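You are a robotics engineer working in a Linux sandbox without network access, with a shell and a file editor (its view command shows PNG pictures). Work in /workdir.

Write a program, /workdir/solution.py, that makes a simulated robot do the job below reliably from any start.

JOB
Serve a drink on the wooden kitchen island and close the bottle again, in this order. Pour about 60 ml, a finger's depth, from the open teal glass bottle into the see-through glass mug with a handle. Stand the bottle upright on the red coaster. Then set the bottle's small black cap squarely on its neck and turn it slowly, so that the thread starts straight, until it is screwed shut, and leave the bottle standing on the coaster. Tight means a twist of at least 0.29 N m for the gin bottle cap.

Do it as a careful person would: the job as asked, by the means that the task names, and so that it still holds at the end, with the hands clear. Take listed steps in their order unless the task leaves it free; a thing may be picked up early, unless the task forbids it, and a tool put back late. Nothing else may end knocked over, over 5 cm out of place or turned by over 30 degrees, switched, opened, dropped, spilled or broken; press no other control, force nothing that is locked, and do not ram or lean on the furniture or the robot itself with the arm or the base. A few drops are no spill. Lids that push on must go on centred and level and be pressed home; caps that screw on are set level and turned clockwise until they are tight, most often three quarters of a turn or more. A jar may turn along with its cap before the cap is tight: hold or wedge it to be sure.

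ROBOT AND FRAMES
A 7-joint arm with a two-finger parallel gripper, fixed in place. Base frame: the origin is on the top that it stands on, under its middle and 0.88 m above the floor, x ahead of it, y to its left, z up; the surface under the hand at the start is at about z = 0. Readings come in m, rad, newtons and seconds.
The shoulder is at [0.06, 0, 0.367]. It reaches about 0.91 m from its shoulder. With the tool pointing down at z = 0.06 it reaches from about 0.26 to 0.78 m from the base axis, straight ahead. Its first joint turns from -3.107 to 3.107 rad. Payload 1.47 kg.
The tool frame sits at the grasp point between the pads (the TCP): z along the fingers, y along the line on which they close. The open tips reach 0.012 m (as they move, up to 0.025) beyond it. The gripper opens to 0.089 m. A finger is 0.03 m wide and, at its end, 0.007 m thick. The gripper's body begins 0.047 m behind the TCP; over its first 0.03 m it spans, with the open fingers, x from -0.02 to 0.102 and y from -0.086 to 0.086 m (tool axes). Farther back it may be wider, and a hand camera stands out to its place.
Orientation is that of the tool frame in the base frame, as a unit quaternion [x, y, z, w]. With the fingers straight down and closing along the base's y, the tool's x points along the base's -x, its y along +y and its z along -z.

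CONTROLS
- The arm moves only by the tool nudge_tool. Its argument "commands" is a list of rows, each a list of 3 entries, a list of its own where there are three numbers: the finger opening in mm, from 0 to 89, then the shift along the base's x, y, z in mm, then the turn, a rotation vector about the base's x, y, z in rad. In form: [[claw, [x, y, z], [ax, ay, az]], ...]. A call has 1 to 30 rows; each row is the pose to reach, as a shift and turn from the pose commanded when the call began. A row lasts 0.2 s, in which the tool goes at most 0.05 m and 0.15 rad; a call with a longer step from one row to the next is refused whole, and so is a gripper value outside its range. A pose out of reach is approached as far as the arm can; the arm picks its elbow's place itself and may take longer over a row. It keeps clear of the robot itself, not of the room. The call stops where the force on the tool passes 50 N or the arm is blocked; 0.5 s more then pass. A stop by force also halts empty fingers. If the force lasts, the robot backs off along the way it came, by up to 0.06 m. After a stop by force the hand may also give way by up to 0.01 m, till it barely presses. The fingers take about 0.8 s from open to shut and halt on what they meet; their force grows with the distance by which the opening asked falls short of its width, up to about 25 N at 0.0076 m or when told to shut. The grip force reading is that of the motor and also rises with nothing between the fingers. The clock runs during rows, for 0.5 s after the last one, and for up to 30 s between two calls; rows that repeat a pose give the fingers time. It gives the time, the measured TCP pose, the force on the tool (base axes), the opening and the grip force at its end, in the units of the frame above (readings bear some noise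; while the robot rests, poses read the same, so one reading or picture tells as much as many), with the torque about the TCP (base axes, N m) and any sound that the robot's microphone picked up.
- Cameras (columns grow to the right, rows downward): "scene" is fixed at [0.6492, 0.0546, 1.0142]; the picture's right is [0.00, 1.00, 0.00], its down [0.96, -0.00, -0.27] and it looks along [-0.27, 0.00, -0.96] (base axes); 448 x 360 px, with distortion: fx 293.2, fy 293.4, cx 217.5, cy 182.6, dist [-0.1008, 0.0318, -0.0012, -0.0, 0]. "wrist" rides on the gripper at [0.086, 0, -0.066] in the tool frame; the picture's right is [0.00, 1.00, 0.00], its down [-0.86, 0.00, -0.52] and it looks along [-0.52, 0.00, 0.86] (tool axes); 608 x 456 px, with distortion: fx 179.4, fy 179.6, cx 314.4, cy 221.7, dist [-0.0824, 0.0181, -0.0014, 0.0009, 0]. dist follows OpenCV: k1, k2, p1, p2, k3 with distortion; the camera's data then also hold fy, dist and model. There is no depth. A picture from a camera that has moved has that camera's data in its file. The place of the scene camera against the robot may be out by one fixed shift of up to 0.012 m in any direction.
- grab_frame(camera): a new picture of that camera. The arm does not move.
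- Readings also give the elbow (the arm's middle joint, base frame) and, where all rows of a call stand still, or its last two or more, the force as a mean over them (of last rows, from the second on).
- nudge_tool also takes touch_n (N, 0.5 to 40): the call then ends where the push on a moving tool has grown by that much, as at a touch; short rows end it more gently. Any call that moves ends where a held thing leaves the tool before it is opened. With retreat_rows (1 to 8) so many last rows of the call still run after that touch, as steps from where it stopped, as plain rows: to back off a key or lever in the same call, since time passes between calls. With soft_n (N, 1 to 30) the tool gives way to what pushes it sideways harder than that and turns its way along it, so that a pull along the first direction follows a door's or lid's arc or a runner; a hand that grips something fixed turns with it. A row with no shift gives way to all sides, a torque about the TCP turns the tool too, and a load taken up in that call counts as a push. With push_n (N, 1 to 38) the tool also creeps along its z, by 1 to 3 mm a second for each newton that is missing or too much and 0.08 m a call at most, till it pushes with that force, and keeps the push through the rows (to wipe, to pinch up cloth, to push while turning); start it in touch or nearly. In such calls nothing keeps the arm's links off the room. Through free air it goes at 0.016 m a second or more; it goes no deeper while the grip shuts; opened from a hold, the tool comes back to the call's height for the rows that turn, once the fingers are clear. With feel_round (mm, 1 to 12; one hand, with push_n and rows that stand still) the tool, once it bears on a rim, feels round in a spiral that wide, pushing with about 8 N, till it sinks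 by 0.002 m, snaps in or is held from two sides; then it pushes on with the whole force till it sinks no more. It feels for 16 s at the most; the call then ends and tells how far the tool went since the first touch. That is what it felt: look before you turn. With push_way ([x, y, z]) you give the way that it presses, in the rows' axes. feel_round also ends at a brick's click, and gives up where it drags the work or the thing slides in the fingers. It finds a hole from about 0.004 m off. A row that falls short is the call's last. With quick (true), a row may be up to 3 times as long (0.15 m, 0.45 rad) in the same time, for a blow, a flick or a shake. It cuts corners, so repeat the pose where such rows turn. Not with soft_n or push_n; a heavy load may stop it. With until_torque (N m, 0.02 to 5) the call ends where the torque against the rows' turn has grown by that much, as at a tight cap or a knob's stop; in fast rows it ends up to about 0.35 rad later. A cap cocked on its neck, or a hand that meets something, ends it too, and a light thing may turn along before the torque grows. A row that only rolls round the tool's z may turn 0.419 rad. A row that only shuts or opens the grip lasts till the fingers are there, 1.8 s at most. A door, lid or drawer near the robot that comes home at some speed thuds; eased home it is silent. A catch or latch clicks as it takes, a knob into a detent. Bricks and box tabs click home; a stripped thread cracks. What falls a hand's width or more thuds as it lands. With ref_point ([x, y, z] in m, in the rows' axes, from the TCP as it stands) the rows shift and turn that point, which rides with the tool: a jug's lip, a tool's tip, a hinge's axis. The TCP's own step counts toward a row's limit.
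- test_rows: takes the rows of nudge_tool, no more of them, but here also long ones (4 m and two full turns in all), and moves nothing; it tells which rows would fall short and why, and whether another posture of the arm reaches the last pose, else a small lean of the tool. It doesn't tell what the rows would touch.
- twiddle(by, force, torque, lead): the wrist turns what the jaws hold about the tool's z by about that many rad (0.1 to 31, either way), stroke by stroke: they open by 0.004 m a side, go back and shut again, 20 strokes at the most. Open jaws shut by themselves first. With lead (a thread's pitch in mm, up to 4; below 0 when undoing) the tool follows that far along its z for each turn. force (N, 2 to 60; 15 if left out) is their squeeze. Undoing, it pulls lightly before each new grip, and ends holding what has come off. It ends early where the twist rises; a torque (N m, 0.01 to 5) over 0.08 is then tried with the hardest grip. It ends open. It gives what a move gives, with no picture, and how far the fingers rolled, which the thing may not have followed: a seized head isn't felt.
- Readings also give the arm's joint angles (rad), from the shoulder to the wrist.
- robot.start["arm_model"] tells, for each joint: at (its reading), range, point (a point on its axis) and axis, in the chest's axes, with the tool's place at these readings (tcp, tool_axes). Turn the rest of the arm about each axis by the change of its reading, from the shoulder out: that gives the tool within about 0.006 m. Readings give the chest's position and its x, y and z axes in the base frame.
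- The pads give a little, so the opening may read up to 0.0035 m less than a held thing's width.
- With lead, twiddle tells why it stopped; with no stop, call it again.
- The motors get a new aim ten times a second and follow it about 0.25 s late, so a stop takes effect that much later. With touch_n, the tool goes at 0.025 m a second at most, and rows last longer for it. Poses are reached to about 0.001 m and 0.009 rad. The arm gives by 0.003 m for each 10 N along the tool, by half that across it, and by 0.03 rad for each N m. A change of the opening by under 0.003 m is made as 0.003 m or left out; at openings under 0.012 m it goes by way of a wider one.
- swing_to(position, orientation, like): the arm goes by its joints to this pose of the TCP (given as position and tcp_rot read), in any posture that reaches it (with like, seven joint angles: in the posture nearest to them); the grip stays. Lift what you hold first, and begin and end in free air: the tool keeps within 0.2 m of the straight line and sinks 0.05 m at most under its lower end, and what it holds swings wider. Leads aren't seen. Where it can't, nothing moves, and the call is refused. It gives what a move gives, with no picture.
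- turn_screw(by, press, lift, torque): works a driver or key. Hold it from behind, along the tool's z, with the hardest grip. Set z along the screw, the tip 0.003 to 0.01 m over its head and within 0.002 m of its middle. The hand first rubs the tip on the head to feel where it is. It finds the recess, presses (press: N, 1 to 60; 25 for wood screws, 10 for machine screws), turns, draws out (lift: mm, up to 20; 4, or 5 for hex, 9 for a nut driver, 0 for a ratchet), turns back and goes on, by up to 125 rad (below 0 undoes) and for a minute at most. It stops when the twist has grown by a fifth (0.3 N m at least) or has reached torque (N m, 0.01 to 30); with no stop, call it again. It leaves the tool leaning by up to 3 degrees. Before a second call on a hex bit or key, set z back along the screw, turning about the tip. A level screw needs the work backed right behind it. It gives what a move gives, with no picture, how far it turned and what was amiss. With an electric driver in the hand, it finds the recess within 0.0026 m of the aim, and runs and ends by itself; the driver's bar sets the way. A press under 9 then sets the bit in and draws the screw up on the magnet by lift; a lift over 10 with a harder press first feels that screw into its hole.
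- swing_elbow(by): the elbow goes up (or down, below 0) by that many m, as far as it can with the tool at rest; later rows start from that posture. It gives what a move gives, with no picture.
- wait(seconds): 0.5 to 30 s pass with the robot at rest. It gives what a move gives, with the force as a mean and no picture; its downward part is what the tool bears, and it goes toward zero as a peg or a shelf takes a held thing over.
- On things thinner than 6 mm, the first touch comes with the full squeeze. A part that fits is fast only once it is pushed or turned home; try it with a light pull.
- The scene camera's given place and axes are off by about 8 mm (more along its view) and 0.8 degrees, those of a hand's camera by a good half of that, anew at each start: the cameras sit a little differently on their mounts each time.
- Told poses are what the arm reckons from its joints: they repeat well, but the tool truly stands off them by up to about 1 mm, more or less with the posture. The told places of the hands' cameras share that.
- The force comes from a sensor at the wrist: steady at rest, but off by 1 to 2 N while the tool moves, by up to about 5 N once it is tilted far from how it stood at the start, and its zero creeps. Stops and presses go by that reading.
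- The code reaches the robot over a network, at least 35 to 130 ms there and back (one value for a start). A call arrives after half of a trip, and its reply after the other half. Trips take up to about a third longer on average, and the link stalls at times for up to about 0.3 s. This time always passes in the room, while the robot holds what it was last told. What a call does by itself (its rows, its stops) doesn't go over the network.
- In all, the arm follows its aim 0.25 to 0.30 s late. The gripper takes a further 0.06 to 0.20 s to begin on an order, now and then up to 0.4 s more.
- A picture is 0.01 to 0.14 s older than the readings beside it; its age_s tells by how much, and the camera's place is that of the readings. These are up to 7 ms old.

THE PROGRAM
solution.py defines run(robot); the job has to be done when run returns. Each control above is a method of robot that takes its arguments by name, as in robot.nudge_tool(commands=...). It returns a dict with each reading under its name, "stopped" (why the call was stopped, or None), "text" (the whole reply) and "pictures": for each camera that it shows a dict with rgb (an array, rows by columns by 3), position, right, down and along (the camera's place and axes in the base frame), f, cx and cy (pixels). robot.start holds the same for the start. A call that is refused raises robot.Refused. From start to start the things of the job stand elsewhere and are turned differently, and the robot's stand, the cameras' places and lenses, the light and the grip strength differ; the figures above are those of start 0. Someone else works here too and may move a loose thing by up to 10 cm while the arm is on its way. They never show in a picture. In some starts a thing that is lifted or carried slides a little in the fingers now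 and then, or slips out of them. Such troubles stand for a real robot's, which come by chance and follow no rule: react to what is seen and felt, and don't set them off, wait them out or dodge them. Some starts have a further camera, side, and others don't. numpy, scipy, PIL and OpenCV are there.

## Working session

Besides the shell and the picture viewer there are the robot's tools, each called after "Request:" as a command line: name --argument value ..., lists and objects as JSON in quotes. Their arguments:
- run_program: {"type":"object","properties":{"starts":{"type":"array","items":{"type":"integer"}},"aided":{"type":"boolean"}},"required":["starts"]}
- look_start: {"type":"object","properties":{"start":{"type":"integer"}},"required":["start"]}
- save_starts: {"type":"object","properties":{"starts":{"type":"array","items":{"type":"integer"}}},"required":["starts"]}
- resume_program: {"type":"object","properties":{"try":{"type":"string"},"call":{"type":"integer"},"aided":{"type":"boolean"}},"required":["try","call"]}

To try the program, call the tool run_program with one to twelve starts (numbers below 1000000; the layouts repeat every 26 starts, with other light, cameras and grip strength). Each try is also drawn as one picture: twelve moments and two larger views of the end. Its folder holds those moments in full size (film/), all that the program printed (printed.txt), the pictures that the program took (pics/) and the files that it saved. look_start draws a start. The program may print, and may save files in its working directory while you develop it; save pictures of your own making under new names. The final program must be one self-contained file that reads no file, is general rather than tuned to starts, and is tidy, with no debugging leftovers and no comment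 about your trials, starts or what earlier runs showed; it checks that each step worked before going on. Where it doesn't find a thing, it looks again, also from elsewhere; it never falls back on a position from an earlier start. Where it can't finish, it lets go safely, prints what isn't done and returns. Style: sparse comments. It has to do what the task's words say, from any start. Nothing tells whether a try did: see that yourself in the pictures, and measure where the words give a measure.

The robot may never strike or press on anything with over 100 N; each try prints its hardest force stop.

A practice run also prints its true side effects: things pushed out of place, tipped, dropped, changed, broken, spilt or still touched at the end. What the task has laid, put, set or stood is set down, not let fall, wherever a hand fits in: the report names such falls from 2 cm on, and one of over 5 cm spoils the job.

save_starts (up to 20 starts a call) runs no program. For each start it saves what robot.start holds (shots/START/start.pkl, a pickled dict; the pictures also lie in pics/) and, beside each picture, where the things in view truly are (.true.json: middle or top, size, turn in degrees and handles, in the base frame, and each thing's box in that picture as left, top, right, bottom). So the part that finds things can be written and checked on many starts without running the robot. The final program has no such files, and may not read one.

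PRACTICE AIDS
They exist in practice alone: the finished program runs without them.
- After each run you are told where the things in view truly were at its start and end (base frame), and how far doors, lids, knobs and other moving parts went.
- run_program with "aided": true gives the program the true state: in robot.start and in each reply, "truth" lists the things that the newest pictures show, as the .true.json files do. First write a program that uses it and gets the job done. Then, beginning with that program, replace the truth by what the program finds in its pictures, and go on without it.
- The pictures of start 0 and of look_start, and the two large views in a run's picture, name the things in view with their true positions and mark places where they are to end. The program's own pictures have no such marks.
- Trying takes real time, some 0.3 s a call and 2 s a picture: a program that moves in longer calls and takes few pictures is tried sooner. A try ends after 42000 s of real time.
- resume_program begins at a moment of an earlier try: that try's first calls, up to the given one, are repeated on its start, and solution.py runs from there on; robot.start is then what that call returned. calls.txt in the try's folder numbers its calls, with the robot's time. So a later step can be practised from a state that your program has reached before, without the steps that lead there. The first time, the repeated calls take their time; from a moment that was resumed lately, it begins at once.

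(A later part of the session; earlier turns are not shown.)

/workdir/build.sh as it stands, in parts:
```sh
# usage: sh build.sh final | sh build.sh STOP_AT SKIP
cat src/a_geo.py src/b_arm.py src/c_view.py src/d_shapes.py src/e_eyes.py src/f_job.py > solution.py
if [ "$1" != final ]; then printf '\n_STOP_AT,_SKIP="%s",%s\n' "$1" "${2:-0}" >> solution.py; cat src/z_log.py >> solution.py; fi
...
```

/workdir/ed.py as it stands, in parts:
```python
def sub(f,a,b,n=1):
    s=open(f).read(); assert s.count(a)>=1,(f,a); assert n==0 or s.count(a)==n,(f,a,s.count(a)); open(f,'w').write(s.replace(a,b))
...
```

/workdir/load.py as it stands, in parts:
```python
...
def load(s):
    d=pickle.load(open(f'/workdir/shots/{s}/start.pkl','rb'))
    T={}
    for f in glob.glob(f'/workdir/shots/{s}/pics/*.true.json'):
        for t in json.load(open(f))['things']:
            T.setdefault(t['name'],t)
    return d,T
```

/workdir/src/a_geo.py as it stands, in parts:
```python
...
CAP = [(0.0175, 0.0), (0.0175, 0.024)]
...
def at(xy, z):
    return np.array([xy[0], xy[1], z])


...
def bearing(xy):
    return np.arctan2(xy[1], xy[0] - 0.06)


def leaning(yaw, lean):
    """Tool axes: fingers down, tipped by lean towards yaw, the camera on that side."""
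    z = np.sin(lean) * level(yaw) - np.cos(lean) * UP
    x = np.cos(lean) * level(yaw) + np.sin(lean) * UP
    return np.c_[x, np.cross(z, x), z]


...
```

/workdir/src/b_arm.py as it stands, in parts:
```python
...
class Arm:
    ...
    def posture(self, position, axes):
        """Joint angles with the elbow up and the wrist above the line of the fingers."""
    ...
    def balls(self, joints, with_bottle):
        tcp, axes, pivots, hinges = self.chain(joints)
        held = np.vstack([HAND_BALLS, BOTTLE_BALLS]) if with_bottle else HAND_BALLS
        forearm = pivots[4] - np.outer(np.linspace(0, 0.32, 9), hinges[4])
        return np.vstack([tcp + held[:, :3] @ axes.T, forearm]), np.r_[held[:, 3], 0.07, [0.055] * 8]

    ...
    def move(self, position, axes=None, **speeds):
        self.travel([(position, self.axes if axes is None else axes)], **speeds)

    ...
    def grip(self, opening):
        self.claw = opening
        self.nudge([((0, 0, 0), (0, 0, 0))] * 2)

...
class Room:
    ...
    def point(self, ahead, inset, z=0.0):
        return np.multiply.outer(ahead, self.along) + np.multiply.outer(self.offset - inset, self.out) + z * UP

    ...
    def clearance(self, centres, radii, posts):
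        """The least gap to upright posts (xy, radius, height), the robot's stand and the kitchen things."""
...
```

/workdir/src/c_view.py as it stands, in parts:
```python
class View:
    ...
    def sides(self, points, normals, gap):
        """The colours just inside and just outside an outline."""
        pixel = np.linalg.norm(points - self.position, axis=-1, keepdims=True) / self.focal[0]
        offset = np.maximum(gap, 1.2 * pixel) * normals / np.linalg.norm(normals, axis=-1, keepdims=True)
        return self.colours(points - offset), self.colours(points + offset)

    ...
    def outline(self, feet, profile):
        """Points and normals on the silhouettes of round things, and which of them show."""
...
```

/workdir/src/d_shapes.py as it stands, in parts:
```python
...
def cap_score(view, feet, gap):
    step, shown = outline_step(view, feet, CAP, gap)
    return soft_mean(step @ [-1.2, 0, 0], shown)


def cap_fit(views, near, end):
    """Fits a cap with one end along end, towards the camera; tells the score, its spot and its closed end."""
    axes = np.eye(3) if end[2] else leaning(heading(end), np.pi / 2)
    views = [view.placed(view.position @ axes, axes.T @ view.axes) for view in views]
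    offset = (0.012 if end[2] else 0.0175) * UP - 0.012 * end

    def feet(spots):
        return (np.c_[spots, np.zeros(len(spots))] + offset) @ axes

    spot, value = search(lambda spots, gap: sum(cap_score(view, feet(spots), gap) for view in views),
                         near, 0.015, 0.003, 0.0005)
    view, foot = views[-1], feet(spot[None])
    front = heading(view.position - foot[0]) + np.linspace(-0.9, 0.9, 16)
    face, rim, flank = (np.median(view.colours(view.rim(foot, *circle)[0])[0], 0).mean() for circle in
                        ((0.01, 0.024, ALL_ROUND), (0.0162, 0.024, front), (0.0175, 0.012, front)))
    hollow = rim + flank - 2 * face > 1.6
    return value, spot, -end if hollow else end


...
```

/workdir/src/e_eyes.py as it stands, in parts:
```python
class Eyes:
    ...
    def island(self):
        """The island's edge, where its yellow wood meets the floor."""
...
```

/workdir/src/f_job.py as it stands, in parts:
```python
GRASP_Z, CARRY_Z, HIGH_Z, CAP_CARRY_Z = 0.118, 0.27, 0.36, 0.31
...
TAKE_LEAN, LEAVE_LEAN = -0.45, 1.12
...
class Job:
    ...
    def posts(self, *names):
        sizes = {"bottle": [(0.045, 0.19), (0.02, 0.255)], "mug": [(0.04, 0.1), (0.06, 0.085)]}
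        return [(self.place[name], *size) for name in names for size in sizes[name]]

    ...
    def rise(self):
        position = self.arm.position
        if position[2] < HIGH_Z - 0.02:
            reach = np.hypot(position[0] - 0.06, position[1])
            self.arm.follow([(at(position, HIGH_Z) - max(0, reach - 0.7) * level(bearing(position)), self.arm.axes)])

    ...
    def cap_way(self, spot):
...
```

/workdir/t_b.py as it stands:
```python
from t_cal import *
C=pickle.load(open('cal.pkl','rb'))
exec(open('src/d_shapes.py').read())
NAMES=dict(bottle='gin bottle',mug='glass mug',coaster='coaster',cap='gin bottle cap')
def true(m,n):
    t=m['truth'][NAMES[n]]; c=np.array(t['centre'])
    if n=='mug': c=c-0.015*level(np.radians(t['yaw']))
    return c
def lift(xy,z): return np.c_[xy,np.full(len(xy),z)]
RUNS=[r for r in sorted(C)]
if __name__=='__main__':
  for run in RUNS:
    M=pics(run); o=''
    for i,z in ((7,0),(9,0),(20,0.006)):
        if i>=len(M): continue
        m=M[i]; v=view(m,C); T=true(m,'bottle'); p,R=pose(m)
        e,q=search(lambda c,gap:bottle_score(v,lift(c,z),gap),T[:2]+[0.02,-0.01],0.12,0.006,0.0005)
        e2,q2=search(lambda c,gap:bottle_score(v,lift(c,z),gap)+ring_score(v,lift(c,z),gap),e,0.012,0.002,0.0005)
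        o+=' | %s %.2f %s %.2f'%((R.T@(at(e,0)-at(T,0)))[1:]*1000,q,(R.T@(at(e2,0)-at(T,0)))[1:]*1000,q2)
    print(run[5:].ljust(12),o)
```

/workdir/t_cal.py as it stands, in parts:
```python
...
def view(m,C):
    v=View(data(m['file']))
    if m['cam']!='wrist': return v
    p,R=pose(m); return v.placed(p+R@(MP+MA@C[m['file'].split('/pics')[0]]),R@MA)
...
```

```bash
cd /workdir && head -c 29000 src/f_job.py
```

```text
GRASP_Z, CARRY_Z, HIGH_Z, CAP_CARRY_Z = 0.118, 0.27, 0.36, 0.31
DRINK_N = 0.57
TIGHT_NM, PRESS_N = 0.3, 37
SURVEY_SCORE = {"coaster": 0.5, "bottle": 0.4, "cap": 0.54, "mug": 0.42}
SURVEY_POSES = ((0.4, -0.08, -1.1), (0.62, -0.08, -1.1), (0.3, -0.08, -1.7), (0.72, 0.0, -1.1), (0.5, 0.02, -1.1))
TAKE_LEAN, LEAVE_LEAN = -0.45, 1.12
STEPS = ("pour the drink", "stand the bottle on the coaster", "set the cap on", "screw the cap shut")
POUR, STAND, CAP_ON, SCREW = STEPS


class Job:
    def __init__(self, robot):
        self.arm = Arm(robot)
        self.eyes = Eyes(self.arm)
        self.room = None
        self.place = {}
        self.done = set()
        self.poured = self.threaded = 0.0
        self.holding = self.cap_pose = None
        self.ring = self.first_ring = self.weight = None

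    def work(self):
        self.survey()
        if STAND not in self.done:
            self.take_bottle()
            if POUR not in self.done:
                self.pour()
            self.stand_bottle()
        if CAP_ON not in self.done:
            self.set_cap(*self.take_cap())
        self.screw_cap()
        self.tighten()

    # Planning

    def posts(self, *names):
        sizes = {"bottle": [(0.045, 0.19), (0.02, 0.255)], "mug": [(0.04, 0.1), (0.06, 0.085)]}
        return [(self.place[name], *size) for name in names for size in sizes[name]]

    def choose(self, options, posts=(), with_bottle=False):
        """Of (cost, choice, poses) options, the choice whose poses suit the arm best."""
        best = (np.inf, None)
        for cost, choice, poses in sorted(options, key=lambda option: option[0]):
            extra = 0
            for pose in poses:
                joints = self.arm.posture(*pose) if cost + extra < best[0] else None
                gap = -1 if joints is None else self.room.clearance(*self.arm.balls(joints, with_bottle), posts)
                if gap < -0.01:
                    break
                strain = max(0, abs(joints[6]) - 2.8) + abs(joints[2]) + max(0, 1.2 - joints[3]) / 2
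                extra = max(extra, 3 * strain + 40 * max(0, 0.04 - gap))
            else:
                best = min(best, (cost + extra, choice), key=lambda pair: pair[0])
        if best[1] is None:
            raise Failed("there is no free way for the arm")
        return best[1]

    def side_way(self, spot):
        """The yaw from which to hold a bottle standing at spot, and how far to draw back from it."""
        options = []
        for yaw in np.arange(-2.6, 0.05, 0.1) + self.room.yaw:
            for back in (0.17, 0.12, 0.075):
                poses = [(at(spot, z) - by * level(yaw), sideways(yaw))
                         for by, z in ((0, GRASP_Z), (back, GRASP_Z), (back, HIGH_Z))]
                options.append((0.5 * abs(yaw - self.room.yaw + 1.3) + 15 * (0.17 - back), (yaw, back), poses))
        return self.choose(options, self.posts("mug"))

    def rise(self):
        position = self.arm.position
        if position[2] < HIGH_Z - 0.02:
            reach = np.hypot(position[0] - 0.06, position[1])
            self.arm.follow([(at(position, HIGH_Z) - max(0, reach - 0.7) * level(bearing(position)), self.arm.axes)])

    # Finding things

    def locate(self, score, views, near, reach, z=0.0, step=0.006, avoid=()):
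        """The spot on the island's free strip where a shape fits best, and its score in the three best views."""
        def fit(spots, gap):
            feet = self.room.point(*spots.T, z)
            free = (spots[:, 1] > 0) & (spots[:, 1] < 0.32)
            for spot in avoid:
                free &= np.linalg.norm(feet[:, :2] - spot, axis=1) > 0.06
            return np.where(free, np.sort([score(view, feet, gap) for view in views], 0)[-3:].mean(0), -1)

        centre = near[:2] @ self.room.along[:2], self.room.inset(near)
        spot, value = search(fit, centre, reach, step, step / 6)
        return self.room.point(*spot)[:2], value

    def survey(self):
        """Looks along the island from its side, from more and more places till all is found."""
        self.rise()
        self.room = self.room or self.eyes.island()
        names = ["coaster"] * (not self.bottle_z()) + ["bottle"] + ["cap"] * (CAP_ON not in self.done) + ["mug"]
        views = [self.eyes.wrist()]
        for count, (ahead, inset, turn) in enumerate(SURVEY_POSES):
            poses = [(self.room.point(ahead, inset, 0.4), leaning(self.room.yaw + turn + 0.2 * k, 0.9))
                     for k in range(6)]
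            self.arm.swing(*self.choose([(0.3 * k, pose, [pose]) for k, pose in enumerate(poses)]))
            views.append(self.eyes.wrist())
            missing = self.find_all(names, views, 1.03 - 0.03 * count) if count else True
            if not missing:
                return
        raise Failed(f"the {missing} is not to be seen")

    def find_all(self, names, views, strictness):
        """Finds the things in the wrist views and the scene; tells the first that is missing."""
        scene, found = self.eyes.scene(), {}
        for name in names:
            spot, value = self.locate(SCORES[name], views if name == "coaster" else views + [scene],
                                      self.room.point(0.55, 0.16), (0.42, 0.16), step=0.007,
                                      avoid=found.values() if name == "mug" else ())
            if value < strictness * SURVEY_SCORE[name]:
                return name
            found[name] = spot
            if name == "coaster":
                seen, value = self.locate(coaster_score, [scene], spot, 0.054)
                if value > 0.6:
                    self.eyes.scene_shift += at(spot - seen, 0)
                    scene = scene.placed(scene.position + at(spot - seen, 0), scene.axes)
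        self.place.update(found)

    def refind(self, name, views, least, z=0.0, needed=True):
        """Looks for a thing near where it was; tells how far it has gone."""
        was = self.place[name]
        spot, value = self.locate(SCORES[name], views, was, 0.13, z, 0.005)
        if value > least:
            self.place[name] = spot
        elif needed:
            raise Failed(f"the {name} is not where it was")
        return np.linalg.norm(self.place[name] - was)

    def bottle_z(self):
        on_coaster = self.place and np.linalg.norm(self.place["bottle"] - self.place["coaster"]) < 0.045
        return COASTER_Z if on_coaster else 0.0

    def check_standing(self, within):
        if np.linalg.norm(self.place["bottle"] - self.place["coaster"]) > within:
            self.done.discard(STAND)
            raise Failed("the bottle is off the middle of the coaster")

    # The bottle

    def take_bottle(self):
        arm, eyes = self.arm, self.eyes
        for _ in range(4):
            yaw, back = self.side_way(self.place["bottle"])
            axes, way, z = sideways(yaw), level(yaw), self.bottle_z()
            self.rise()
            arm.swing(at(self.place["bottle"], HIGH_Z) - back * way, axes)
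            scene = [eyes.scene()]
            if max(self.refind(name, scene, 0.6, needed=False) for name in ("bottle", "mug")) > 0.03:
                continue
            arm.move(at(self.place["bottle"], GRASP_Z) - back * way, axes)
            if self.refind("bottle", [eyes.wrist()], 0.25, z) > 0.03:
                continue
            arm.settle(at(self.place["bottle"], GRASP_Z + z) - 0.08 * way, axes, 0.002)
            if self.refind("bottle", [eyes.wrist()], 0.25, z) < 0.012:
                break
        else:
            raise Failed("the bottle does not stay in its place")
        grasp = at(self.place["bottle"], GRASP_Z + z)
        arm.settle(grasp - 0.055 * way, axes)
        arm.feel(grasp, axes, 4, 0.008)
        if np.linalg.norm(arm.position - grasp) > 0.006:
            raise Failed("the fingers did not get round the bottle")
        arm.grip(0)
        if not 0.076 < arm.width < 0.086:
            raise Failed("the bottle was not grasped")
        self.holding, empty = "bottle", arm.force[2]
        self.ring = self.first_ring = eyes.held_ring(np.array([RING_Z - GRASP_Z, 0, 0]))
        arm.move(grasp + 0.02 * UP, axes, pace=0.005)
        self.weight = empty - arm.force[2]
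        self.check_hold(0.008)

    def check_hold(self, slide=np.inf):
        """Sees how the bottle sits in the fingers now."""
        if self.arm.width < 0.076:
            raise Failed("the bottle slipped out")
        self.ring = self.eyes.held_ring(self.ring)
        if self.slid() > slide:
            raise Failed("the bottle slid in the fingers")

    def slid(self):
        return self.first_ring[0] - self.ring[0]

    def lift(self):
        self.arm.move(at(self.arm.position, CARRY_Z + self.slid()), pace=0.02)

    def carry(self, position, yaw, roll):
        """Takes the bottle to another pose, turning it about the point that suits the arm."""
        axes, options = self.arm.axes, []
        yaw0 = yaw + wrapped(heading(axes[:, 2]) - yaw)
        for lever in (0.0, 0.1, 0.2, 0.3):
            start = np.r_[self.arm.position - lever * level(yaw0), yaw0, np.arctan2(axes[2, 1], axes[2, 0])]
            poses = [(step[:3] + lever * level(step[3]), sideways(*step[3:]))
                     for step in np.linspace(start, np.r_[position - lever * level(yaw), yaw, roll], 7)[1:]]
            options.append((lever, poses, poses[:-1]))
        self.arm.travel(self.choose(options, with_bottle=True), pace=0.025, turn=0.1)

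    def upright_pose(self, foot, yaw):
        """The tool pose that stands the bottle upright on foot, as it sits in the fingers now."""
        pitch = np.arctan2(self.ring[2] - self.first_ring[2], self.ring[0])
        axes = sideways(yaw) @ rot([0, pitch, 0])
        return foot + RING_Z * UP - axes @ self.ring, axes

    def set_down(self, spot, z, yaw, back):
        arm = self.arm
        self.check_hold()
        position, axes = self.upright_pose(at(spot, z + 0.04), yaw)
        if arm.position[2] > position[2] + 0.01:
            arm.travel([(at(position, arm.position[2]), axes), (position, axes)], pace=0.02)
            self.check_hold()
            arm.move(*self.upright_pose(at(spot, z + 0.03), yaw), pace=0.01)
        position, axes = self.upright_pose(at(spot, z - 0.015), yaw)
        if not arm.feel(position, axes, 5):
            raise Failed("nothing was felt under the bottle")
        self.place["bottle"] = spot
        self.draw_back(back)

    def draw_back(self, by):
        arm = self.arm
        arm.grip(89)
        self.holding = None
        start, way = arm.position, arm.axes[:, 2] * [1, 1, 0]
        arm.move(start - 0.06 * way, pace=0.012)
        arm.move(start - by * way)

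    def stand_bottle(self):
        self.check_hold()
        self.lift()
        for _ in range(4):
            yaw, back = self.side_way(self.place["coaster"])
            self.carry(at(self.place["coaster"], CARRY_Z + self.slid()) - min(back, 0.1) * level(yaw), yaw, 0)
            if self.refind("coaster", [self.eyes.scene()], 0.55) < 0.03:
                break
        self.set_down(self.place["coaster"], COASTER_Z, yaw, back)
        self.refind("bottle", [self.eyes.wrist()], 0.25, COASTER_Z)
        self.check_standing(0.012)
        self.done.add(STAND)

    # Pouring

    def pour_pose(self, yaw, tilt):
        axes = sideways(yaw, tilt)
        lip = self.ring + [NECK_TOP - RING_Z, -NECK_RADIUS, 0]
        position = at(self.place["mug"], 0.112) - 0.018 * level(yaw + np.pi / 2) - axes @ lip
        position[2] = max(position[2], 0.125 + 0.1 * max(0, 1.3 - tilt))
        return position, axes

    def watch_pose(self):
        """A pose on the way to the mug from which the wrist camera sees it beside the bottle."""
        options = []
        for turn in np.arange(-3.0, -1.5, 0.1):
            for back in (0.1, 0.05):
                yaw = self.room.yaw + turn
                position = at(self.place["mug"], 0.24) - 0.1 * level(yaw + np.pi / 2) - back * level(yaw)
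                options.append((abs(turn + 2.6) + 6 * (0.1 - back), (position, yaw), [(position, sideways(yaw, 0.9))]))
        return self.choose(options, with_bottle=True)

    def pour_way(self):
        options = [(abs(turn + 2.6), yaw, [self.pour_pose(yaw, tilt) for tilt in (1.3, 1.8, 0.9)])
                   for turn in np.arange(-3.6, -1.9, 0.1) for yaw in [turn + self.room.yaw]]
        return self.choose(options, with_bottle=True)

    def pour(self):
        arm, eyes = self.arm, self.eyes
        for _ in range(4):
            self.lift()
            self.check_hold(0.02)
            self.carry(*self.watch_pose(), 0.9)
            self.check_hold(0.028)
            if self.refind("mug", [eyes.wrist(), eyes.scene()], 0.33) > 0.03:
                continue
            yaw = self.pour_way()
            self.carry(at(self.pour_pose(yaw, 0.9)[0], 0.24), yaw, 0.9)
            arm.move(*self.pour_pose(yaw, 0.9), pace=0.015)
            if self.refind("mug", [eyes.wrist(), eyes.scene()], 0.42, needed=False) < 0.02:
                break
        else:
            raise Failed("the mug does not stay in its place")
        self.check_hold(0.032)
        try:
            self.meter(yaw)
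        finally:
            tilt = np.arctan2(arm.axes[2, 1], arm.axes[2, 0])
            arm.follow([self.pour_pose(yaw, back) for back in np.arange(tilt - 0.1, 0.85, -0.1)], turn=0.12)

    def meter(self, yaw):
        """Tips the bottle step by step. Only weights taken at rest compare, so the flow bridges the moves."""
        arm, flow = self.arm, 0.0
        tilt = np.clip(1.45 - 0.12 * (self.weight - 7), 0.9, 1.45)
        arm.travel([self.pour_pose(yaw, step) for step in np.linspace(0.9, tilt, 4)], pace=0.02, turn=0.07)
        self.check_hold(0.035)
        earlier, before = self.poured, arm.weigh(1.0)
        last = before[0]
        while self.poured + 1.3 * flow < DRINK_N:
            now = arm.weigh()
            rate = (before[1] - now[1]) / (now[0] - before[0])
            self.poured += before[1] - now[1] + (flow + rate) / 2 * (before[0] - last)
            flow, last, before = rate, now[0], now
            if self.poured - earlier < 0.1 and flow < 0.012:
                self.poured = earlier
            if flow < 0.035 and self.poured < DRINK_N - 0.05:
                tilt += 0.035
                if tilt > 2.3:
                    raise Failed("the bottle has run dry")
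                arm.move(*self.pour_pose(yaw, tilt))
                before = arm.weigh()
            elif flow < 0.035:
                break
        self.done.add(POUR)

    # The cap

    def cap_way(self, spot):
        options = []
        for lean in (0.0, 0.2, 0.35, 0.5, 0.65, 0.8):
            for aside in np.arange(-1.75, 1.8, 0.25):
                axes = leaning(bearing(spot) + aside, lean)
                poses = [(at(spot, z), axes) for z in (0.03, 0.12, 0.21, CAP_CARRY_Z)]
                options.append((2 * lean + 0.3 * abs(aside), (bearing(spot) + aside, lean), poses))
        return self.choose(options, self.posts("mug", "bottle"))

    def cap_end(self, views, lines):
        """The way that the cap's closed end points, along the line that fits best."""
        sight = views[-1].position - at(self.place["cap"], 0)
        fits = [cap_fit(views, self.place["cap"], line * np.copysign(1, line @ sight)) for line in lines]
        _, self.place["cap"], end = max(fits, key=lambda fit: fit[0])
        return end

    def come_over_cap(self, axes):
        self.rise()
        self.arm.swing(at(self.place["cap"], HIGH_Z) - 0.06 * level(bearing(self.place["cap"])), axes)
        self.arm.move(at(self.place["cap"], CAP_CARRY_Z), axes)

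    def turning_spot(self):
        """A spot near the cap, and a yaw, with room for a quarter turn."""
        spot, room = self.place["cap"], self.room
        spots = [spot] + [room.point(ahead, inset)[:2] for ahead in np.arange(0.35, 0.7, 0.04) for inset in (0.07, 0.13)]
        options = [(10 * np.linalg.norm(to - spot) + abs(turn + 1.3), (to, room.yaw + turn),
                    [tip_pose(*to, room.yaw + turn, lean, up) for up in (0, 0.28) for lean in (LEAVE_LEAN, TAKE_LEAN)])
                   for to in spots for turn in (-1.3, -1.7, -0.9)]
        return self.choose(options, self.posts("mug", "bottle"))

    def turning_way(self, end):
        """Steps (x, y, yaw, lean) that give the cap a quarter turn, or else take it to where they can."""
        spot, (to, yaw), options = self.place["cap"], self.turning_spot(), []
        for turn in ALL_ROUND[::2 if end[2] else 8]:
            take = (yaw if end[2] else heading(end)) + turn
            ways = [(3 * lean + cost, leave, lean, lean) for lean in (0, 0.4, 0.8)
                    for cost, leave in ((0, yaw if end[2] else yaw + turn), (4, take))]
            for cost, leave, first, last in ways + [(-1.5, yaw, TAKE_LEAN, LEAVE_LEAN)] * bool(end[2] or not turn):
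                yaws = bearing(spot) + wrapped(np.array([take, leave]) - bearing(spot))
                steps = np.linspace([*spot, yaws[0], first], [*to, yaws[1], last], 6)
                poses = [tip_pose(*steps[0], up) for up in (0, 0.28)] + [tip_pose(*step, 0.025) for step in steps]
                options.append((cost + 0.3 * np.ptp(yaws), steps, poses))
        return self.choose(options, self.posts("mug", "bottle"))

    def turn_cap(self, end):
        """Brings a cap that lies or is upside down one step nearer to standing."""
        arm = self.arm
        for _ in range(2):
            steps = self.turning_way(end)
            yaw, lean = steps[0, 2:]
            self.come_over_cap(leaning(yaw, lean))
            arm.settle(*tip_pose(*steps[0], 0.035), 0.002)
            if abs(end @ level(yaw)) < 0.5 or self.cap_end([self.eyes.wrist()], [end]) @ end > 0:
                break
            end = -end
        steps[0, :2] = self.place["cap"] + (0.0045 if lean < 0 and not end[2] else 0) * level(yaw)[:2]
        if arm.feel(*tip_pose(*steps[0]), 4):
            raise Failed("the fingers did not get round the cap")
        arm.grip(0)
        self.check_cap(0.02, 0.042)
        arm.travel([tip_pose(*step, 0.025) for step in steps], pace=0.012, turn=0.1)
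        arm.feel(*tip_pose(*steps[-1], -0.006), 3, 0.003)
        self.place["cap"] = steps[-1, :2]
        arm.grip(89)

    def take_cap(self):
        """Tells where the cap's foot is in the tool frame, and the lean at which the tool holds it level."""
        arm, eyes = self.arm, self.eyes
        for _ in range(8):
            yaw, lean = self.cap_way(self.place["cap"])
            axes = leaning(yaw, lean)
            self.come_over_cap(axes)
            far = eyes.wrist()
            if self.refind("cap", [far], 0.42) > 0.02:
                continue
            arm.move(at(self.place["cap"], 0.09), axes, pace=0.03)
            near = eyes.wrist()
            if self.refind("cap", [near], 0.35) > 0.02:
                continue
            end = self.cap_end([far, near], [UP, *level(ALL_ROUND / 2)])
            if end[2] > 0:
                break
            self.turn_cap(end)
        else:
            raise Failed("the cap does not stand ready")
        arm.settle(at(self.place["cap"], 0.055), axes, 0.0015)
        if arm.feel(at(self.place["cap"], 0.026 + 0.008 * lean), axes, 4):
            raise Failed("the fingers did not get round the cap")
        self.place["cap"] = self.locate(cap_score, [eyes.wrist()], self.place["cap"], 0.012, step=0.002)[0]
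        foot = axes.T @ (at(self.place["cap"], 0) - arm.position) * [1, 0, 1]
        arm.grip(0)
        self.holding = "cap"
        self.cap_pose = arm.position, axes
        self.check_cap()
        arm.move(arm.position + 0.02 * UP, axes, pace=0.005)
        arm.move(at(arm.position, CAP_CARRY_Z), axes, pace=0.03)
        self.check_cap()
        return foot, lean

    def check_cap(self, least=0.031, most=0.037):
        if not least < self.arm.width < most:
            raise Failed("the cap is not between the fingers")

    def find_neck(self, foot, axes):
        arm, ahead = self.arm, axes[:, 0] * [1, 1, 0] / np.hypot(*axes[:2, 0])
        for _ in range(4):
            position = at(self.place["bottle"], COASTER_Z + NECK_TOP + 0.015) - axes @ foot - 0.035 * ahead
            arm.move(at(position, CAP_CARRY_Z), axes, pace=0.03)
            arm.settle(position, axes, 0.002)
            self.check_cap()
            view = [self.eyes.wrist()]
            if self.refind("bottle", view, 0.3, COASTER_Z) < 0.012:
                self.check_standing(0.025)
                return self.locate(neck_score, view, self.place["bottle"], 0.005, COASTER_Z, 0.001)[0]
        raise Failed("the bottle does not stay in its place")

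    def set_cap(self, foot, lean):
        """Lowers the level cap on the neck; where it meets the rim, lifts it and tries beside that spot."""
        arm, axes = self.arm, leaning(bearing(self.place["bottle"]), lean)
        aim = at(self.find_neck(foot, axes), COASTER_Z + NECK_TOP) - axes @ foot
        guesses, rim = grid(aim, 0.005, 0.00015), aim[2]
        odds = (1 + np.sum((guesses - aim[:2]) ** 2, axis=1) / 0.002 ** 2) ** -4
        for _ in range(25):
            arm.move(at(guesses[odds.argmax()], aim[2] + 0.012), axes, pace=0.015)
            if not any(arm.feel(at(arm.position, aim[2] - depth), axes, force, 0.002)
                       for depth, force in ((0.008, 2), (0.034, 3))):
                raise Failed("the neck was not felt")
            if arm.position[2] < rim - 0.012:
                break
            rim = max(rim, arm.position[2])
            odds *= 1 - 0.9 * np.exp(-(np.linalg.norm(guesses - arm.position[:2], axis=1) / 0.0006) ** 4)
            arm.move(at(arm.position, aim[2] + 0.012), axes, pace=0.006)
        else:
            raise Failed("the cap did not go over the neck")
        self.place["bottle"] = (arm.position + arm.axes @ foot)[:2]
        arm.grip(55)
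        self.holding, self.threaded = None, 0.0
        self.done.add(CAP_ON)
        arm.move(at(arm.position, CAP_CARRY_Z), axes, pace=0.015)

    def find_top(self):
        """Finds the capped bottle from above; a place that agrees with the picture stays as it was felt."""
        arm, felt = self.arm, self.place["bottle"]
        for _ in range(4):
            yaw = bearing(self.place["bottle"])
            position, axes = at(self.place["bottle"], 0.32) - 0.05 * level(yaw), leaning(yaw, 0)
            if np.linalg.norm(arm.position - position) > 0.15:
                arm.swing(at(position, HIGH_Z), axes)
            arm.move(position, axes)
            view = [self.eyes.wrist()]
            if self.refind("bottle", view, 0.3, COASTER_Z) < 0.012:
                seen = self.locate(cap_score, view, self.place["bottle"], 0.008, COASTER_Z + NECK_TOP - 0.018, 0.002)[0]
                self.place["bottle"] = felt if np.linalg.norm(seen - felt) < 0.003 else seen
                return self.check_standing(0.025)
        raise Failed("the bottle does not stay in its place")

    def over_bottle(self, z, spin):
        """Points the tool straight down at the cap, with the last joint at this angle."""
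        arm, spot = self.arm, self.place["bottle"]
        arm.spin_to(spin)
        axes = leaning(heading(arm.axes[:, 0]), 0)
        arm.settle(at(spot, z), axes)
        return axes

    def screw_cap(self):
        arm = self.arm
        self.find_top()
        arm.move(at(self.place["bottle"], 0.3))
        axes = self.over_bottle(0.285, -2.7)
        arm.settle(at(self.place["bottle"], 0.257), axes)
        arm.grip(0)
        if 0.02 < arm.width < 0.031:
            self.done.discard(CAP_ON)
        self.check_cap()
        arm.nudge([((0, 0, 0), (0, 0, 0))] * 6, push_n=5)
        height, spin = arm.position[2], arm.joints[6]
        stuck = any(arm.nudge([((0, 0, 0), (0, 0, -rate * k)) for k in range(1, count + 1)], push_n=5, until_torque=0.2)
                    for rate, count in ((0.05, 28), (0.1, 20), (0.1, 16)))
        if stuck and self.threaded + height - arm.position[2] < 0.0012:
            arm.spin_to(max(spin - 0.3, -3), 0.1)
            raise Failed("the thread did not start straight")
        self.threaded += height - arm.position[2]
        arm.grip(89)

    def tighten(self):
        """Presses the palm on the cap, so that the bottle cannot spin, and turns."""
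        arm, spot = self.arm, self.place["bottle"]
        axes = self.over_bottle(0.22, -1.5)
        arm.weigh()
        zero = arm.torque[2]
        if not arm.feel(at(spot, 0.195), axes, 3, 0.002):
            raise Failed("the cap was not felt")
        out = level(bearing(spot))
        shifted, tipped = np.zeros(3), np.zeros(3)
        for _ in range(5):
            depth = np.clip((PRESS_N - arm.force[2]) / 1600, -0.009, 0.009)
            shift = at(spot - arm.position[:2], -depth) - 0.25 * depth * out
            tip = np.cross(arm.axes[:, 2], -UP) + 0.9 * depth * np.cross(UP, out)
            arm.nudge([(shift * k / 3, tip * k / 3) for k in (1, 2, 3)])
            shifted, tipped = shifted + shift, tipped + tip
        tight = 0
        while tight < 4 and arm.joints[6] < 2.5:
            if arm.nudge([((0, 0, 0), rot(tipped) @ -UP * 0.05 * k) for k in (1, 2, 3)]):
                break
            tight += arm.torque[2] - zero > TIGHT_NM
        arm.nudge([(-shifted * k / 6, -tipped * k / 6) for k in range(1, 7)])
        arm.move(at(arm.position, 0.3), pace=0.02)
        if tight < 4:
            raise Failed("the cap did not come tight")
        self.done.add(SCREW)
        self.over_bottle(0.32, 0.0)
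        self.find_top()

    def let_go(self):
        """Puts back what the hand holds and takes the hand clear."""
        arm = self.arm
        if self.holding == "bottle" and arm.width > 0.07:
            self.place["bottle"] = spot = min((self.place[name] for name in ("bottle", "coaster")),
                                              key=lambda xy: np.linalg.norm(xy - arm.position[:2]))
            yaw, back = self.side_way(spot)
            if np.linalg.norm(arm.position[:2] - spot) > 0.02 or arm.axes[2, 0] < 0.97:
                self.lift()
                self.carry(at(spot, CARRY_Z + self.slid()), yaw, 0)
            self.set_down(spot, self.bottle_z(), heading(arm.axes[:, 2]), back)
        elif self.holding == "cap" and arm.width > 0.02 and arm.position[2] > 0.04:
            position, axes = self.cap_pose
            arm.travel([(at(arm.position, CAP_CARRY_Z), arm.axes), (at(position, CAP_CARRY_Z), axes),
                        (position + 0.025 * UP, axes)], pace=0.025)
            arm.feel(position - 0.004 * UP, axes, 3)
        elif arm.axes[2, 2] > -0.4 and np.linalg.norm(arm.position[:2] - self.place["bottle"]) < 0.075:
            self.draw_back(0.075)
        arm.grip(89)
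        self.holding = None
        self.rise()


def run(robot):
    job, troubles = Job(robot), []
    while len(troubles) < 16:
        try:
            job.work()
            return
        except (Failed, robot.Refused) as trouble:
            print("Trouble:", trouble)
            troubles.append(str(trouble))
        try:
            job.let_go()
        except (Failed, robot.Refused) as trouble:
            print("Trouble in letting go:", trouble)
        if troubles.count(troubles[-1]) > 3 and "left the tool" not in troubles[-1]:
            break
    print("Not done:", "; ".join(step for step in STEPS if step not in job.done))
```

```bash
cd /workdir && tail -c +29001 src/f_job.py
```

```text
(no output)
```

```bash
cd /workdir && cat t_a.py; echo ------; cat t_turn.py; echo -----; cat ed.py sl.sh data.py load.py; echo ----; cat t_plan.py; cp -r src old/src3
```

```text
from data import *
import sys,time
for f in 'a_geo b_arm c_view d_shapes'.split(): exec(open('src/%s.py'%f).read())
np.set_printoptions(precision=2,suppress=True,linewidth=200)
def lin(view,feet,gap):
    points, normals, shown = view.outline(feet, CAP)
    inside, outside = view.sides(points, normals, gap)
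    return np.average(np.nan_to_num(np.exp(outside)-np.exp(inside))[...,0],-1,shown)/100
def fit(views,near,end,sc):
    axes = np.eye(3) if end[2] else leaning(heading(end), np.pi / 2)
    views = [view.placed(view.position @ axes, axes.T @ view.axes) for view in views]
    offset = (0.012 if end[2] else 0.0175) * UP - 0.012 * end
    feet=lambda spots:(np.c_[spots, np.zeros(len(spots))] + offset) @ axes
    spot, value = search(lambda spots, gap: sum(sc(view, feet(spots), gap) for view in views), near, 0.015, 0.003, 0.0005)
    view, foot = views[-1], feet(spot[None])
    front = heading(view.position - foot[0]) + np.linspace(-0.9, 0.9, 16)
    face, rim, flank = (np.median(view.colours(view.rim(foot, *circle)[0])[0], 0).mean() for circle in
                        ((0.01, 0.024, ALL_ROUND), (0.0162, 0.024, front), (0.0175, 0.012, front)))
    to=view.position-foot[0]
    return value/len(views),spot,end,rim-face,flank-face,to[2]/np.linalg.norm(to)
for run in sorted(sum((glob.glob(a) for a in sys.argv[1:]),[])):
    P=[m for m in pics(run) if m['cam']=='wrist' and 'take_cap' in m['stack']]; seen=set()
    for a,b in zip(P,P[1:]):
        if a['reading']['position'][2]>0.3 and 0.08<b['reading']['position'][2]<0.1:
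            K=b['truth']['gin bottle cap']; key=(K['tilt']//30,K['yaw']//10)
            if key in seen: continue
            seen.add(key); V=[true_view(View,m,run) for m in (a,b)]; near=np.array(K['centre'][:2])+0.003; out=''
            for sc,vs in ((cap_score,V),(lin,V),(lin,V[:1])):
                sight=V[1].position-at(near,0)
                F=[fit(vs,near,l*np.copysign(1,l@sight),sc) for l in [UP,*level(ALL_ROUND/2)]]
                ly=max(F[1:],key=lambda f:f[0]); best=max(F,key=lambda f:f[0])
                out+=' | %+.2f'%np.log(F[0][0]/ly[0])
                if len(vs)==2: out+=' e%.1f y%4d h %.1f %.1f c%.1f'%(1000*np.linalg.norm(best[1]-K['centre'][:2]),np.degrees(heading(best[2])),*best[3:])
            print(run[5:8],run[-2:],'%3d'%b['n'],'t%3d y%4d'%(K['tilt'],K['yaw']),out)
------
for f in 'a_geo b_arm c_view d_shapes e_eyes f_job'.split(): exec(open('src/%s.py'%f).read())
from load import load
import time
np.set_printoptions(precision=2,suppress=True,linewidth=200)
class Rb: pass
d,T=load(0); r=Rb(); r.start=d; job=Job(r); job.room=Room(0.0,0.13)
job.place=dict(bottle=np.array([0.45,-0.03]),mug=np.array([0.26,0.04]))
print('survey',[job.choose([(0.3*k,k,[(job.room.point(a,i,0.4),leaning(t+0.2*k,0.9))]) for k in range(6)]) for a,i,t in SURVEY_POSES])
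for spot in ([0.55,0.0],[0.62,0.05],[0.7,0.03],[0.76,-0.05],[0.8,0.03],[0.85,0.0],[0.35,0.08]):
    job.place['cap']=np.array(spot); out=''; t=time.time()
    try: out+='way %s'%np.array(job.cap_way(spot))
    except Failed: out+='noway'
    for end in [-UP,*level(np.arange(8)*np.pi/4)]:
        try:
            s=job.turning_way(end); out+=' | %s %.1f %d %.1f'%('Q' if s[0,3]<0 else 'm%.1f'%s[0,3],s[0,2],100*np.linalg.norm(s[-1,:2]-spot),s[-1,2])
        except Failed: out+=' | none'
    print(spot,out,'%.1fs'%(time.time()-t))
-----
def sub(f,a,b,n=1):
    s=open(f).read(); assert s.count(a)>=1,(f,a); assert n==0 or s.count(a)==n,(f,a,s.count(a)); open(f,'w').write(s.replace(a,b))
def between(f,a,b,new):
    s=open(f).read(); i=s.index(a); j=s.index(b,i) if b else len(s); open(f,'w').write(s[:i]+new+s[j:])
# short log
grep -v '^$' runs/$1/printed.txt | sed 's/ T \[[^]]*\]//; s/ g [0-9.]*//; s/ [0-9.]*s fit .*//; s/stopped in row \([0-9]*\): the force on.*/TOUCH\1/'
import pickle,glob,json,cv2,numpy as np,os
def pics(run):
    """list of dicts: meta + picture data"""
    meta=pickle.load(open(run+'/meta.pkl','rb'))
    fs=sorted(f for f in glob.glob(run+'/pics/*.png') if not os.path.basename(f).startswith('000_'))
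    assert len(fs)==len(meta),(run,len(fs),len(meta))
    for m,f in zip(meta,fs):
        assert f.endswith(m['cam']+'.png'),f
        m['file']=f
    return meta
def data(f):
    j=json.load(open(f[:-4]+'.json')); j['rgb']=np.ascontiguousarray(cv2.imread(f)[...,::-1]); return j
def sheet(ims,cols,out='view/m.png',labels=None):
    h=max(i.shape[0] for i in ims); w=max(i.shape[1] for i in ims)
    S=np.zeros((h*((len(ims)+cols-1)//cols),w*cols,3),np.uint8)
    for k,i in enumerate(ims):
        i=i.copy()
        if labels: cv2.putText(i,str(labels[k]),(3,13),0,0.45,(255,255,0),1)
        S[k//cols*h:k//cols*h+i.shape[0],k%cols*w:k%cols*w+i.shape[1]]=i
    cv2.imwrite(out,S[...,::-1])
import re
def shift_of(run):
    l=[l for l in open(run+'/printed.txt') if ' fit ' in l][-1]
    return np.array(re.search(r'fit \S+ \[([^]]*)\]',l).group(1).split(),float)/1000
def true_view(View,m,run):
    from scipy.spatial.transform import Rotation
    v=View(data(m['file']))
    if m['cam']=='wrist':
        v.position=v.position+Rotation.from_quat(m['reading']['tcp_rot']).as_matrix()@shift_of(run)
    return v
import pickle, json, glob, numpy as np
def load(s):
    d=pickle.load(open(f'/workdir/shots/{s}/start.pkl','rb'))
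    T={}
    for f in glob.glob(f'/workdir/shots/{s}/pics/*.true.json'):
        for t in json.load(open(f))['things']:
            T.setdefault(t['name'],t)
    return d,T
----
for f in ('a_geo','b_arm','c_stub','d_job'): exec(open(f'src/{f}.py').read())
from load import load
import time,sys
np.set_printoptions(precision=2,suppress=True,linewidth=200)
class Rb: pass
CAP={}
def path_check(job,poses,q,posts,wb):
    arm=job.arm; worst=1; q7=0
    for p,R in poses:
        q2=arm.solve(p,R,q)
        if q2 is None: return 'FAIL at %s'%p
        q=q2; worst=min(worst,job.room.clearance(*arm.balls(q,wb),posts)); q7=max(q7,abs(q[6]))
    return 'gap %.3f q7 %.2f q3 %.2f'%(worst,q7,q[2])
def carry(p0,y0,r0,p1,y1,r1): return [(s[:3]+0.27*level(s[3]),sideways(*s[3:])) for s in np.linspace(np.r_[p0-0.27*level(y0),y0,r0],np.r_[p1-0.27*level(y1),y1,r1],15)]
for s in range(26):
    d,T=load(s); r=Rb(); r.start=d; job=Job(r); job.room=job.eyes.island(); t0=time.time()
    for k in ('bottle','mug','coaster'): job.place[k]=np.array(T[NAMES[k]]['centre'][:2])
    job.ring=np.array([0.098,0,0]); Y=job.room.yaw
    try:
        y,b=job.side_way(job.place['bottle']); yp=job.pour_way(); yc,bc=job.side_way(job.place['coaster'])
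        p0=at(job.place['bottle'],CARRY_Z); p1,yw=job.watch_pose(); p2=at(job.pour_pose(yp,0.9)[0],CARRY_Z); p3=at(job.place['coaster'],CARRY_Z)-min(bc,0.1)*level(yc)
        c1=path_check(job,carry(p0,y,0,p1,yw,0.9)+carry(p1,yw,0.9,at(p2,0.24),yp,0.9),job.arm.posture(p0,sideways(y)),[],True)
        c2=path_check(job,carry(p2,yp,0.9,p3,yc,0),job.arm.posture(p2,sideways(yp,0.9)),[],True)
        job.place['bottle']=job.place['coaster']; job.place['cap']=job.room.point(0.77,0.13)[:2]
        cw=job.cap_way()
        print(s,'watch %.1f'%(yw-Y),'grasp %.1f %.2f pour %.1f place %.1f %.2f'%(y-Y,b,yp-Y,yc-Y,bc),'|',c1,'|',c2,'| cap',np.array([cw[0]-bearing(job.place['cap']),cw[1]]),'%.1fs'%(time.time()-t0))
    except Failed as e: print(s,'failed',e)
```

```bash
cd /workdir && cat > /tmp/e1.py <<'EOF'
from ed import *
f='src/d_shapes.py'
sub(f,'''def cap_fit(views, near, end):''','''def cap_contrast(view, feet, gap):
    points, normals, shown = view.outline(feet, CAP)
    inside, outside = np.exp(view.sides(points, normals, gap))
    return np.average(np.nan_to_num(outside - inside)[..., 0], -1, shown)


def cap_fit(views, near, end):''')
sub(f,'sum(cap_score(view, feet(spots), gap) for view in views)','sum(cap_contrast(view, feet(spots), gap) for view in views)')
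f='src/f_job.py'
sub(f,'"bottle": [(0.045, 0.19), (0.02, 0.255)]','"bottle": [(0.05, 0.19), (0.025, 0.255)]')
sub(f,'TAKE_LEAN, LEAVE_LEAN = -0.45, 1.12\n','TAKE_LEAN, LEAVE_LEAN = -0.45, 1.12\nCAP_CLAW = 66\n')
sub(f,'''        self.arm.move(at(self.place["cap"], CAP_CARRY_Z), axes)

''','''        self.arm.claw = CAP_CLAW
        self.arm.move(at(self.place["cap"], CAP_CARRY_Z), axes)

''')
sub(f,'''        self.place["cap"] = steps[-1, :2]
        arm.grip(89)''','''        self.place["cap"] = steps[-1, :2]
        arm.grip(CAP_CLAW)''')
sub(f,'[far], 0.42)','[far], 0.33)')
sub(f,'[near], 0.35)','[near], 0.27)')
sub(f,'''        arm.grip(89)
        self.holding = None
        self.rise()
''','''        arm.grip(max(arm.claw, CAP_CLAW))
        self.holding = None
        self.rise()
        arm.grip(89)
''')
EOF
python3 /tmp/e1.py 2>&1 || PYTHONPATH=. python3 /tmp/e1.py
cat > t_cw.py <<'EOF'
for f in 'a_geo b_arm c_view d_shapes e_eyes f_job'.split(): exec(open('src/%s.py'%f).read())
from load import load
np.set_printoptions(precision=2,suppress=True,linewidth=200)
class Rb:
    def grab_frame(s,camera): return dict(pictures={camera:s.start['pictures'][camera]})
for s in range(26):
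    d,T=load(s); r=Rb(); r.start=d; job=Job(r); job.room=job.eyes.island(); room=job.room
    job.place=dict(mug=np.array(T['glass mug']['centre'][:2]) if 'glass mug' in T else np.array([0.2,0.3]))
    co=np.array(T['coaster']['centre'][:2]) if 'coaster' in T else None
    if co is None: print(s,'no coaster'); continue
    caps=[np.array(T['gin bottle cap']['centre'][:2])] if 'gin bottle cap' in T else [room.point(a,0.13)[:2] for a in (0.72,0.77)]
    out=''
    for cap in caps:
        way=(cap-co)/np.linalg.norm(cap-co); job.place['bottle']=co+0.008*way
        try:
            y,l=job.cap_way(cap); ax=leaning(y,l)
            g=min(room.clearance(*job.arm.balls(job.arm.posture(at(cap,z),ax),False),job.posts('bottle')) for z in (0.06,0.12,0.21))
            out+=' | d %.3f aside %.2f lean %.2f gap %.3f'%(np.linalg.norm(cap-co),y-bearing(cap),l,g)
        except Failed: out+=' | d %.3f NONE'%np.linalg.norm(cap-co)
    print(s,co,caps[0],len(caps),out)
EOF
python3 t_cw.py
```

```text
0 [ 0.51 -0.02] [0.72 0.01] 2  | d 0.215 aside 0.00 lean 0.00 gap 0.045 | d 0.265 aside -0.75 lean 0.20 gap 0.055
1 [0.51 0.1 ] [0.72 0.04] 2  | d 0.214 aside 0.00 lean 0.00 gap 0.045 | d 0.262 aside 0.00 lean 0.20 gap 0.045
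2 [0.51 0.03] [0.72 0.01] 2  | d 0.206 aside 0.00 lean 0.00 gap 0.041 | d 0.256 aside 0.00 lean 0.20 gap 0.035
3 [0.5  0.12] [0.72 0.03] 2  | d 0.234 aside 0.00 lean 0.00 gap 0.045 | d 0.281 aside 0.00 lean 0.20 gap 0.045
4 [0.66 0.08] [0.72 0.02] 2  | d 0.082 NONE | d 0.122 aside 1.25 lean 0.50 gap -0.009
5 [0.51 0.04] [0.72 0.02] 2  | d 0.214 aside 0.00 lean 0.00 gap 0.045 | d 0.264 aside 0.75 lean 0.20 gap 0.050
6 [0.47 0.06] [0.72 0.01] 2  | d 0.258 aside 0.00 lean 0.00 gap 0.045 | d 0.307 aside 0.00 lean 0.20 gap 0.045
7 [ 0.49 -0.04] [0.72 0.01] 2  | d 0.238 aside 0.00 lean 0.00 gap 0.045 | d 0.287 aside 0.00 lean 0.20 gap 0.045
8 [0.52 0.08] [0.72 0.01] 2  | d 0.215 aside 0.00 lean 0.00 gap 0.045 | d 0.263 aside 0.00 lean 0.20 gap 0.045
9 [0.51 0.11] [0.72 0.03] 2  | d 0.222 aside 0.00 lean 0.00 gap 0.045 | d 0.270 aside 0.00 lean 0.20 gap 0.045
10 [ 0.5  -0.02] [0.72 0.03] 2  | d 0.226 aside 0.00 lean 0.00 gap 0.045 | d 0.275 aside 0.00 lean 0.20 gap 0.045
11 [0.52 0.01] [0.72 0.01] 2  | d 0.196 aside 0.00 lean 0.00 gap 0.031 | d 0.246 aside 0.00 lean 0.20 gap 0.025
12 [ 0.5  -0.05] [0.72 0.03] 2  | d 0.230 aside 0.00 lean 0.00 gap 0.045 | d 0.278 aside 0.00 lean 0.20 gap 0.045
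13 [ 0.51 -0.01] [0.72 0.02] 2  | d 0.213 aside 0.00 lean 0.00 gap 0.045 | d 0.262 aside -0.75 lean 0.20 gap 0.056
14 [ 0.49 -0.05] [0.72 0.01] 2  | d 0.241 aside 0.00 lean 0.00 gap 0.045 | d 0.290 aside 0.00 lean 0.20 gap 0.045
15 [ 0.29 -0.2 ] [ 0.54 -0.48] 2  | d 0.371 aside 0.00 lean 0.20 gap 0.045 | d 0.421 aside 0.00 lean 0.35 gap 0.045
16 [ 0.64 -0.03] [0.72 0.02] 2  | d 0.095 NONE | d 0.141 aside -1.00 lean 0.35 gap -0.004
17 [ 0.41 -0.03] [0.72 0.02] 2  | d 0.317 aside 0.00 lean 0.00 gap 0.045 | d 0.366 aside 0.00 lean 0.20 gap 0.045
18 [ 0.52 -0.02] [0.72 0.02] 2  | d 0.202 aside 0.00 lean 0.00 gap 0.039 | d 0.251 aside -0.75 lean 0.20 gap 0.053
19 [ 0.37 -0.05] [0.72 0.03] 2  | d 0.360 aside 0.00 lean 0.00 gap 0.045 | d 0.409 aside 0.00 lean 0.20 gap 0.045
20 [ 0.37 -0.26] [ 0.53 -0.49] 2  | d 0.276 aside 0.00 lean 0.20 gap 0.045 | d 0.325 aside 0.00 lean 0.35 gap 0.045
21 [ 0.54 -0.04] [0.72 0.01] 2  | d 0.187 aside 0.00 lean 0.00 gap 0.028 | d 0.236 aside -1.00 lean 0.20 gap 0.046
22 [0.49 0.07] [0.72 0.03] 2  | d 0.235 aside 0.00 lean 0.00 gap 0.045 | d 0.285 aside 0.00 lean 0.20 gap 0.045
23 [0.27 0.36] [0.49 0.53] 2  | d 0.280 aside 0.00 lean 0.20 gap 0.044 | d 0.330 aside 0.00 lean 0.35 gap 0.044
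24 [0.49 0.02] [0.72 0.01] 2  | d 0.229 aside 0.00 lean 0.00 gap 0.045 | d 0.279 aside 0.00 lean 0.20 gap 0.045
25 [0.51 0.01] [0.72 0.02] 2  | d 0.215 aside 0.00 lean 0.00 gap 0.045 | d 0.265 aside 0.00 lean 0.20 gap 0.043
```

```bash
cd /workdir && ls runs | tr '\n' ' '; for r in runs/*_start4 runs/*_start30 runs/*_start42 runs/*_start16; do echo $r; grep -o ' K\[[^]]*\]' $r/printed.txt | head -1;  grep -o ' C\[[^]]*\]' $r/printed.txt | head -1; done 2>/dev/null
```

```text
003_start0 004_start0 005_start0 006_start0 007_start0 008_start3 008_start6 009_start3 010_start3 011_start3 012_start3 013_start3 014_start3 015_start3 016_start3 017_start1 017_start14 018_start11 018_start12 018_start15 018_start19 018_start2 018_start20 018_start23 018_start4 018_start5 018_start7 018_start8 018_start9 019_start12 019_start30 019_start32 019_start36 019_start39 019_start41 019_start42 019_start43 019_start45 019_start46 019_start47 019_start49 020_start0 020_start11 020_start2 020_start5 020_start7 020_start9 runs/018_start4
 K[0.77, 0.03, 0.012]
 C[0.662, 0.082, 0.003]
runs/019_start30
 K[0.77, 0.03, 0.012]
 C[0.662, 0.082, 0.003]
runs/019_start42
 K[0.77, 0.03, 0.012]
 C[0.638, -0.025, 0.003]
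runs/*_start16
```

```bash
cd /workdir && ls runs/01[0-6]_start3 | head -80; ls view | head -80; cat t_prof.py | head -40
```

```text
runs/010_start3:
calls.txt
f01_wrist_.pkl
film
film.png
pics
printed.txt
solution.py

runs/011_start3:
calls.txt
f01_wrist_.pkl
f02_wrist_.pkl
film
film.png
pics
printed.txt
solution.py

runs/012_start3:
calls.txt
film
film.png
printed.txt
solution.py

runs/013_start3:
calls.txt
f01_wrist_.pkl
f02_wrist_.pkl
film
film.png
pics
printed.txt
solution.py

runs/014_start3:
calls.txt
f01_wrist_.pkl
f02_scene_.pkl
f03_wrist_.pkl
f04_wrist_.pkl
f05_scene_.pkl
f06_wrist_.pkl
film
film.png
pics
printed.txt
solution.py

runs/015_start3:
calls.txt
film
film.png
pics
printed.txt
solution.py

runs/016_start3:
calls.txt
film
film.png
pics
printed.txt
solution.py
a.png
b.png
c.png
m.png
m2.png
scene_a.png
scene_b.png
scene_c.png
side.png
wrist.png
from t_b import *
from scipy.optimize import minimize
S=[]
for run in RUNS:
    M=pics(run)
    if len(M)<12: continue
    for i in (7,9,11):
        m=M[i]; v=view(m,C); c=true(m,'bottle')-0.1215*UP; p,R=pose(m)
        if i==11: c=p+R@(R.T@(c-p)*[1,0,1])
        S.append((i,v,c+np.outer(np.arange(-3,3.1,0.5)/1000,R[:,1])))
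def prof(x): return [(x[0]/1e3,x[1]/1e3),(x[0]/1e3,x[2]/1e3),(x[3]/1e3,x[4]/1e3),(x[5]/1e3,x[6]/1e3)]
def f(x,which):
    t=0
    for i,v,c in S:
        if i not in which: continue
        a,b=v.sides(*v.outline(c,prof(x)),0.0008); t+=soft_mean((a-b)@[-4,4,0]).max()
    return -t
for which in ((7,9),(11,),(7,9,11)):
    x=np.array([41,2,162,38.5,171,14.5,210.]); best=f(x,which)
    for st in (2,1,0.5,0.25):
      for _ in range(3):
        for k in range(7):
            for s in (-st,st):
                y=x.copy(); y[k]+=s*(1 if k in(0,3,5) else 2); q=f(y,which)
                if q<best: x,best=y,q
    print(which,x,best/len(which)/13)
# ring radial profile in held pictures
def ringfit(v,c,r,z):
    P=c[:,None]+r*circle(48)+z*UP
    return np.nanmean(v.colours(P)[...,1],-1)
for i,v,c in S:
    if i!=11: continue
    best=min((np.nanmin(ringfit(v,c,r,z)),r,z) for r in np.arange(0.013,0.019,0.0003) for z in np.arange(0.211,0.221,0.0005))
    print(np.array(best)*[1,1e3,1e3],end=' ')
```

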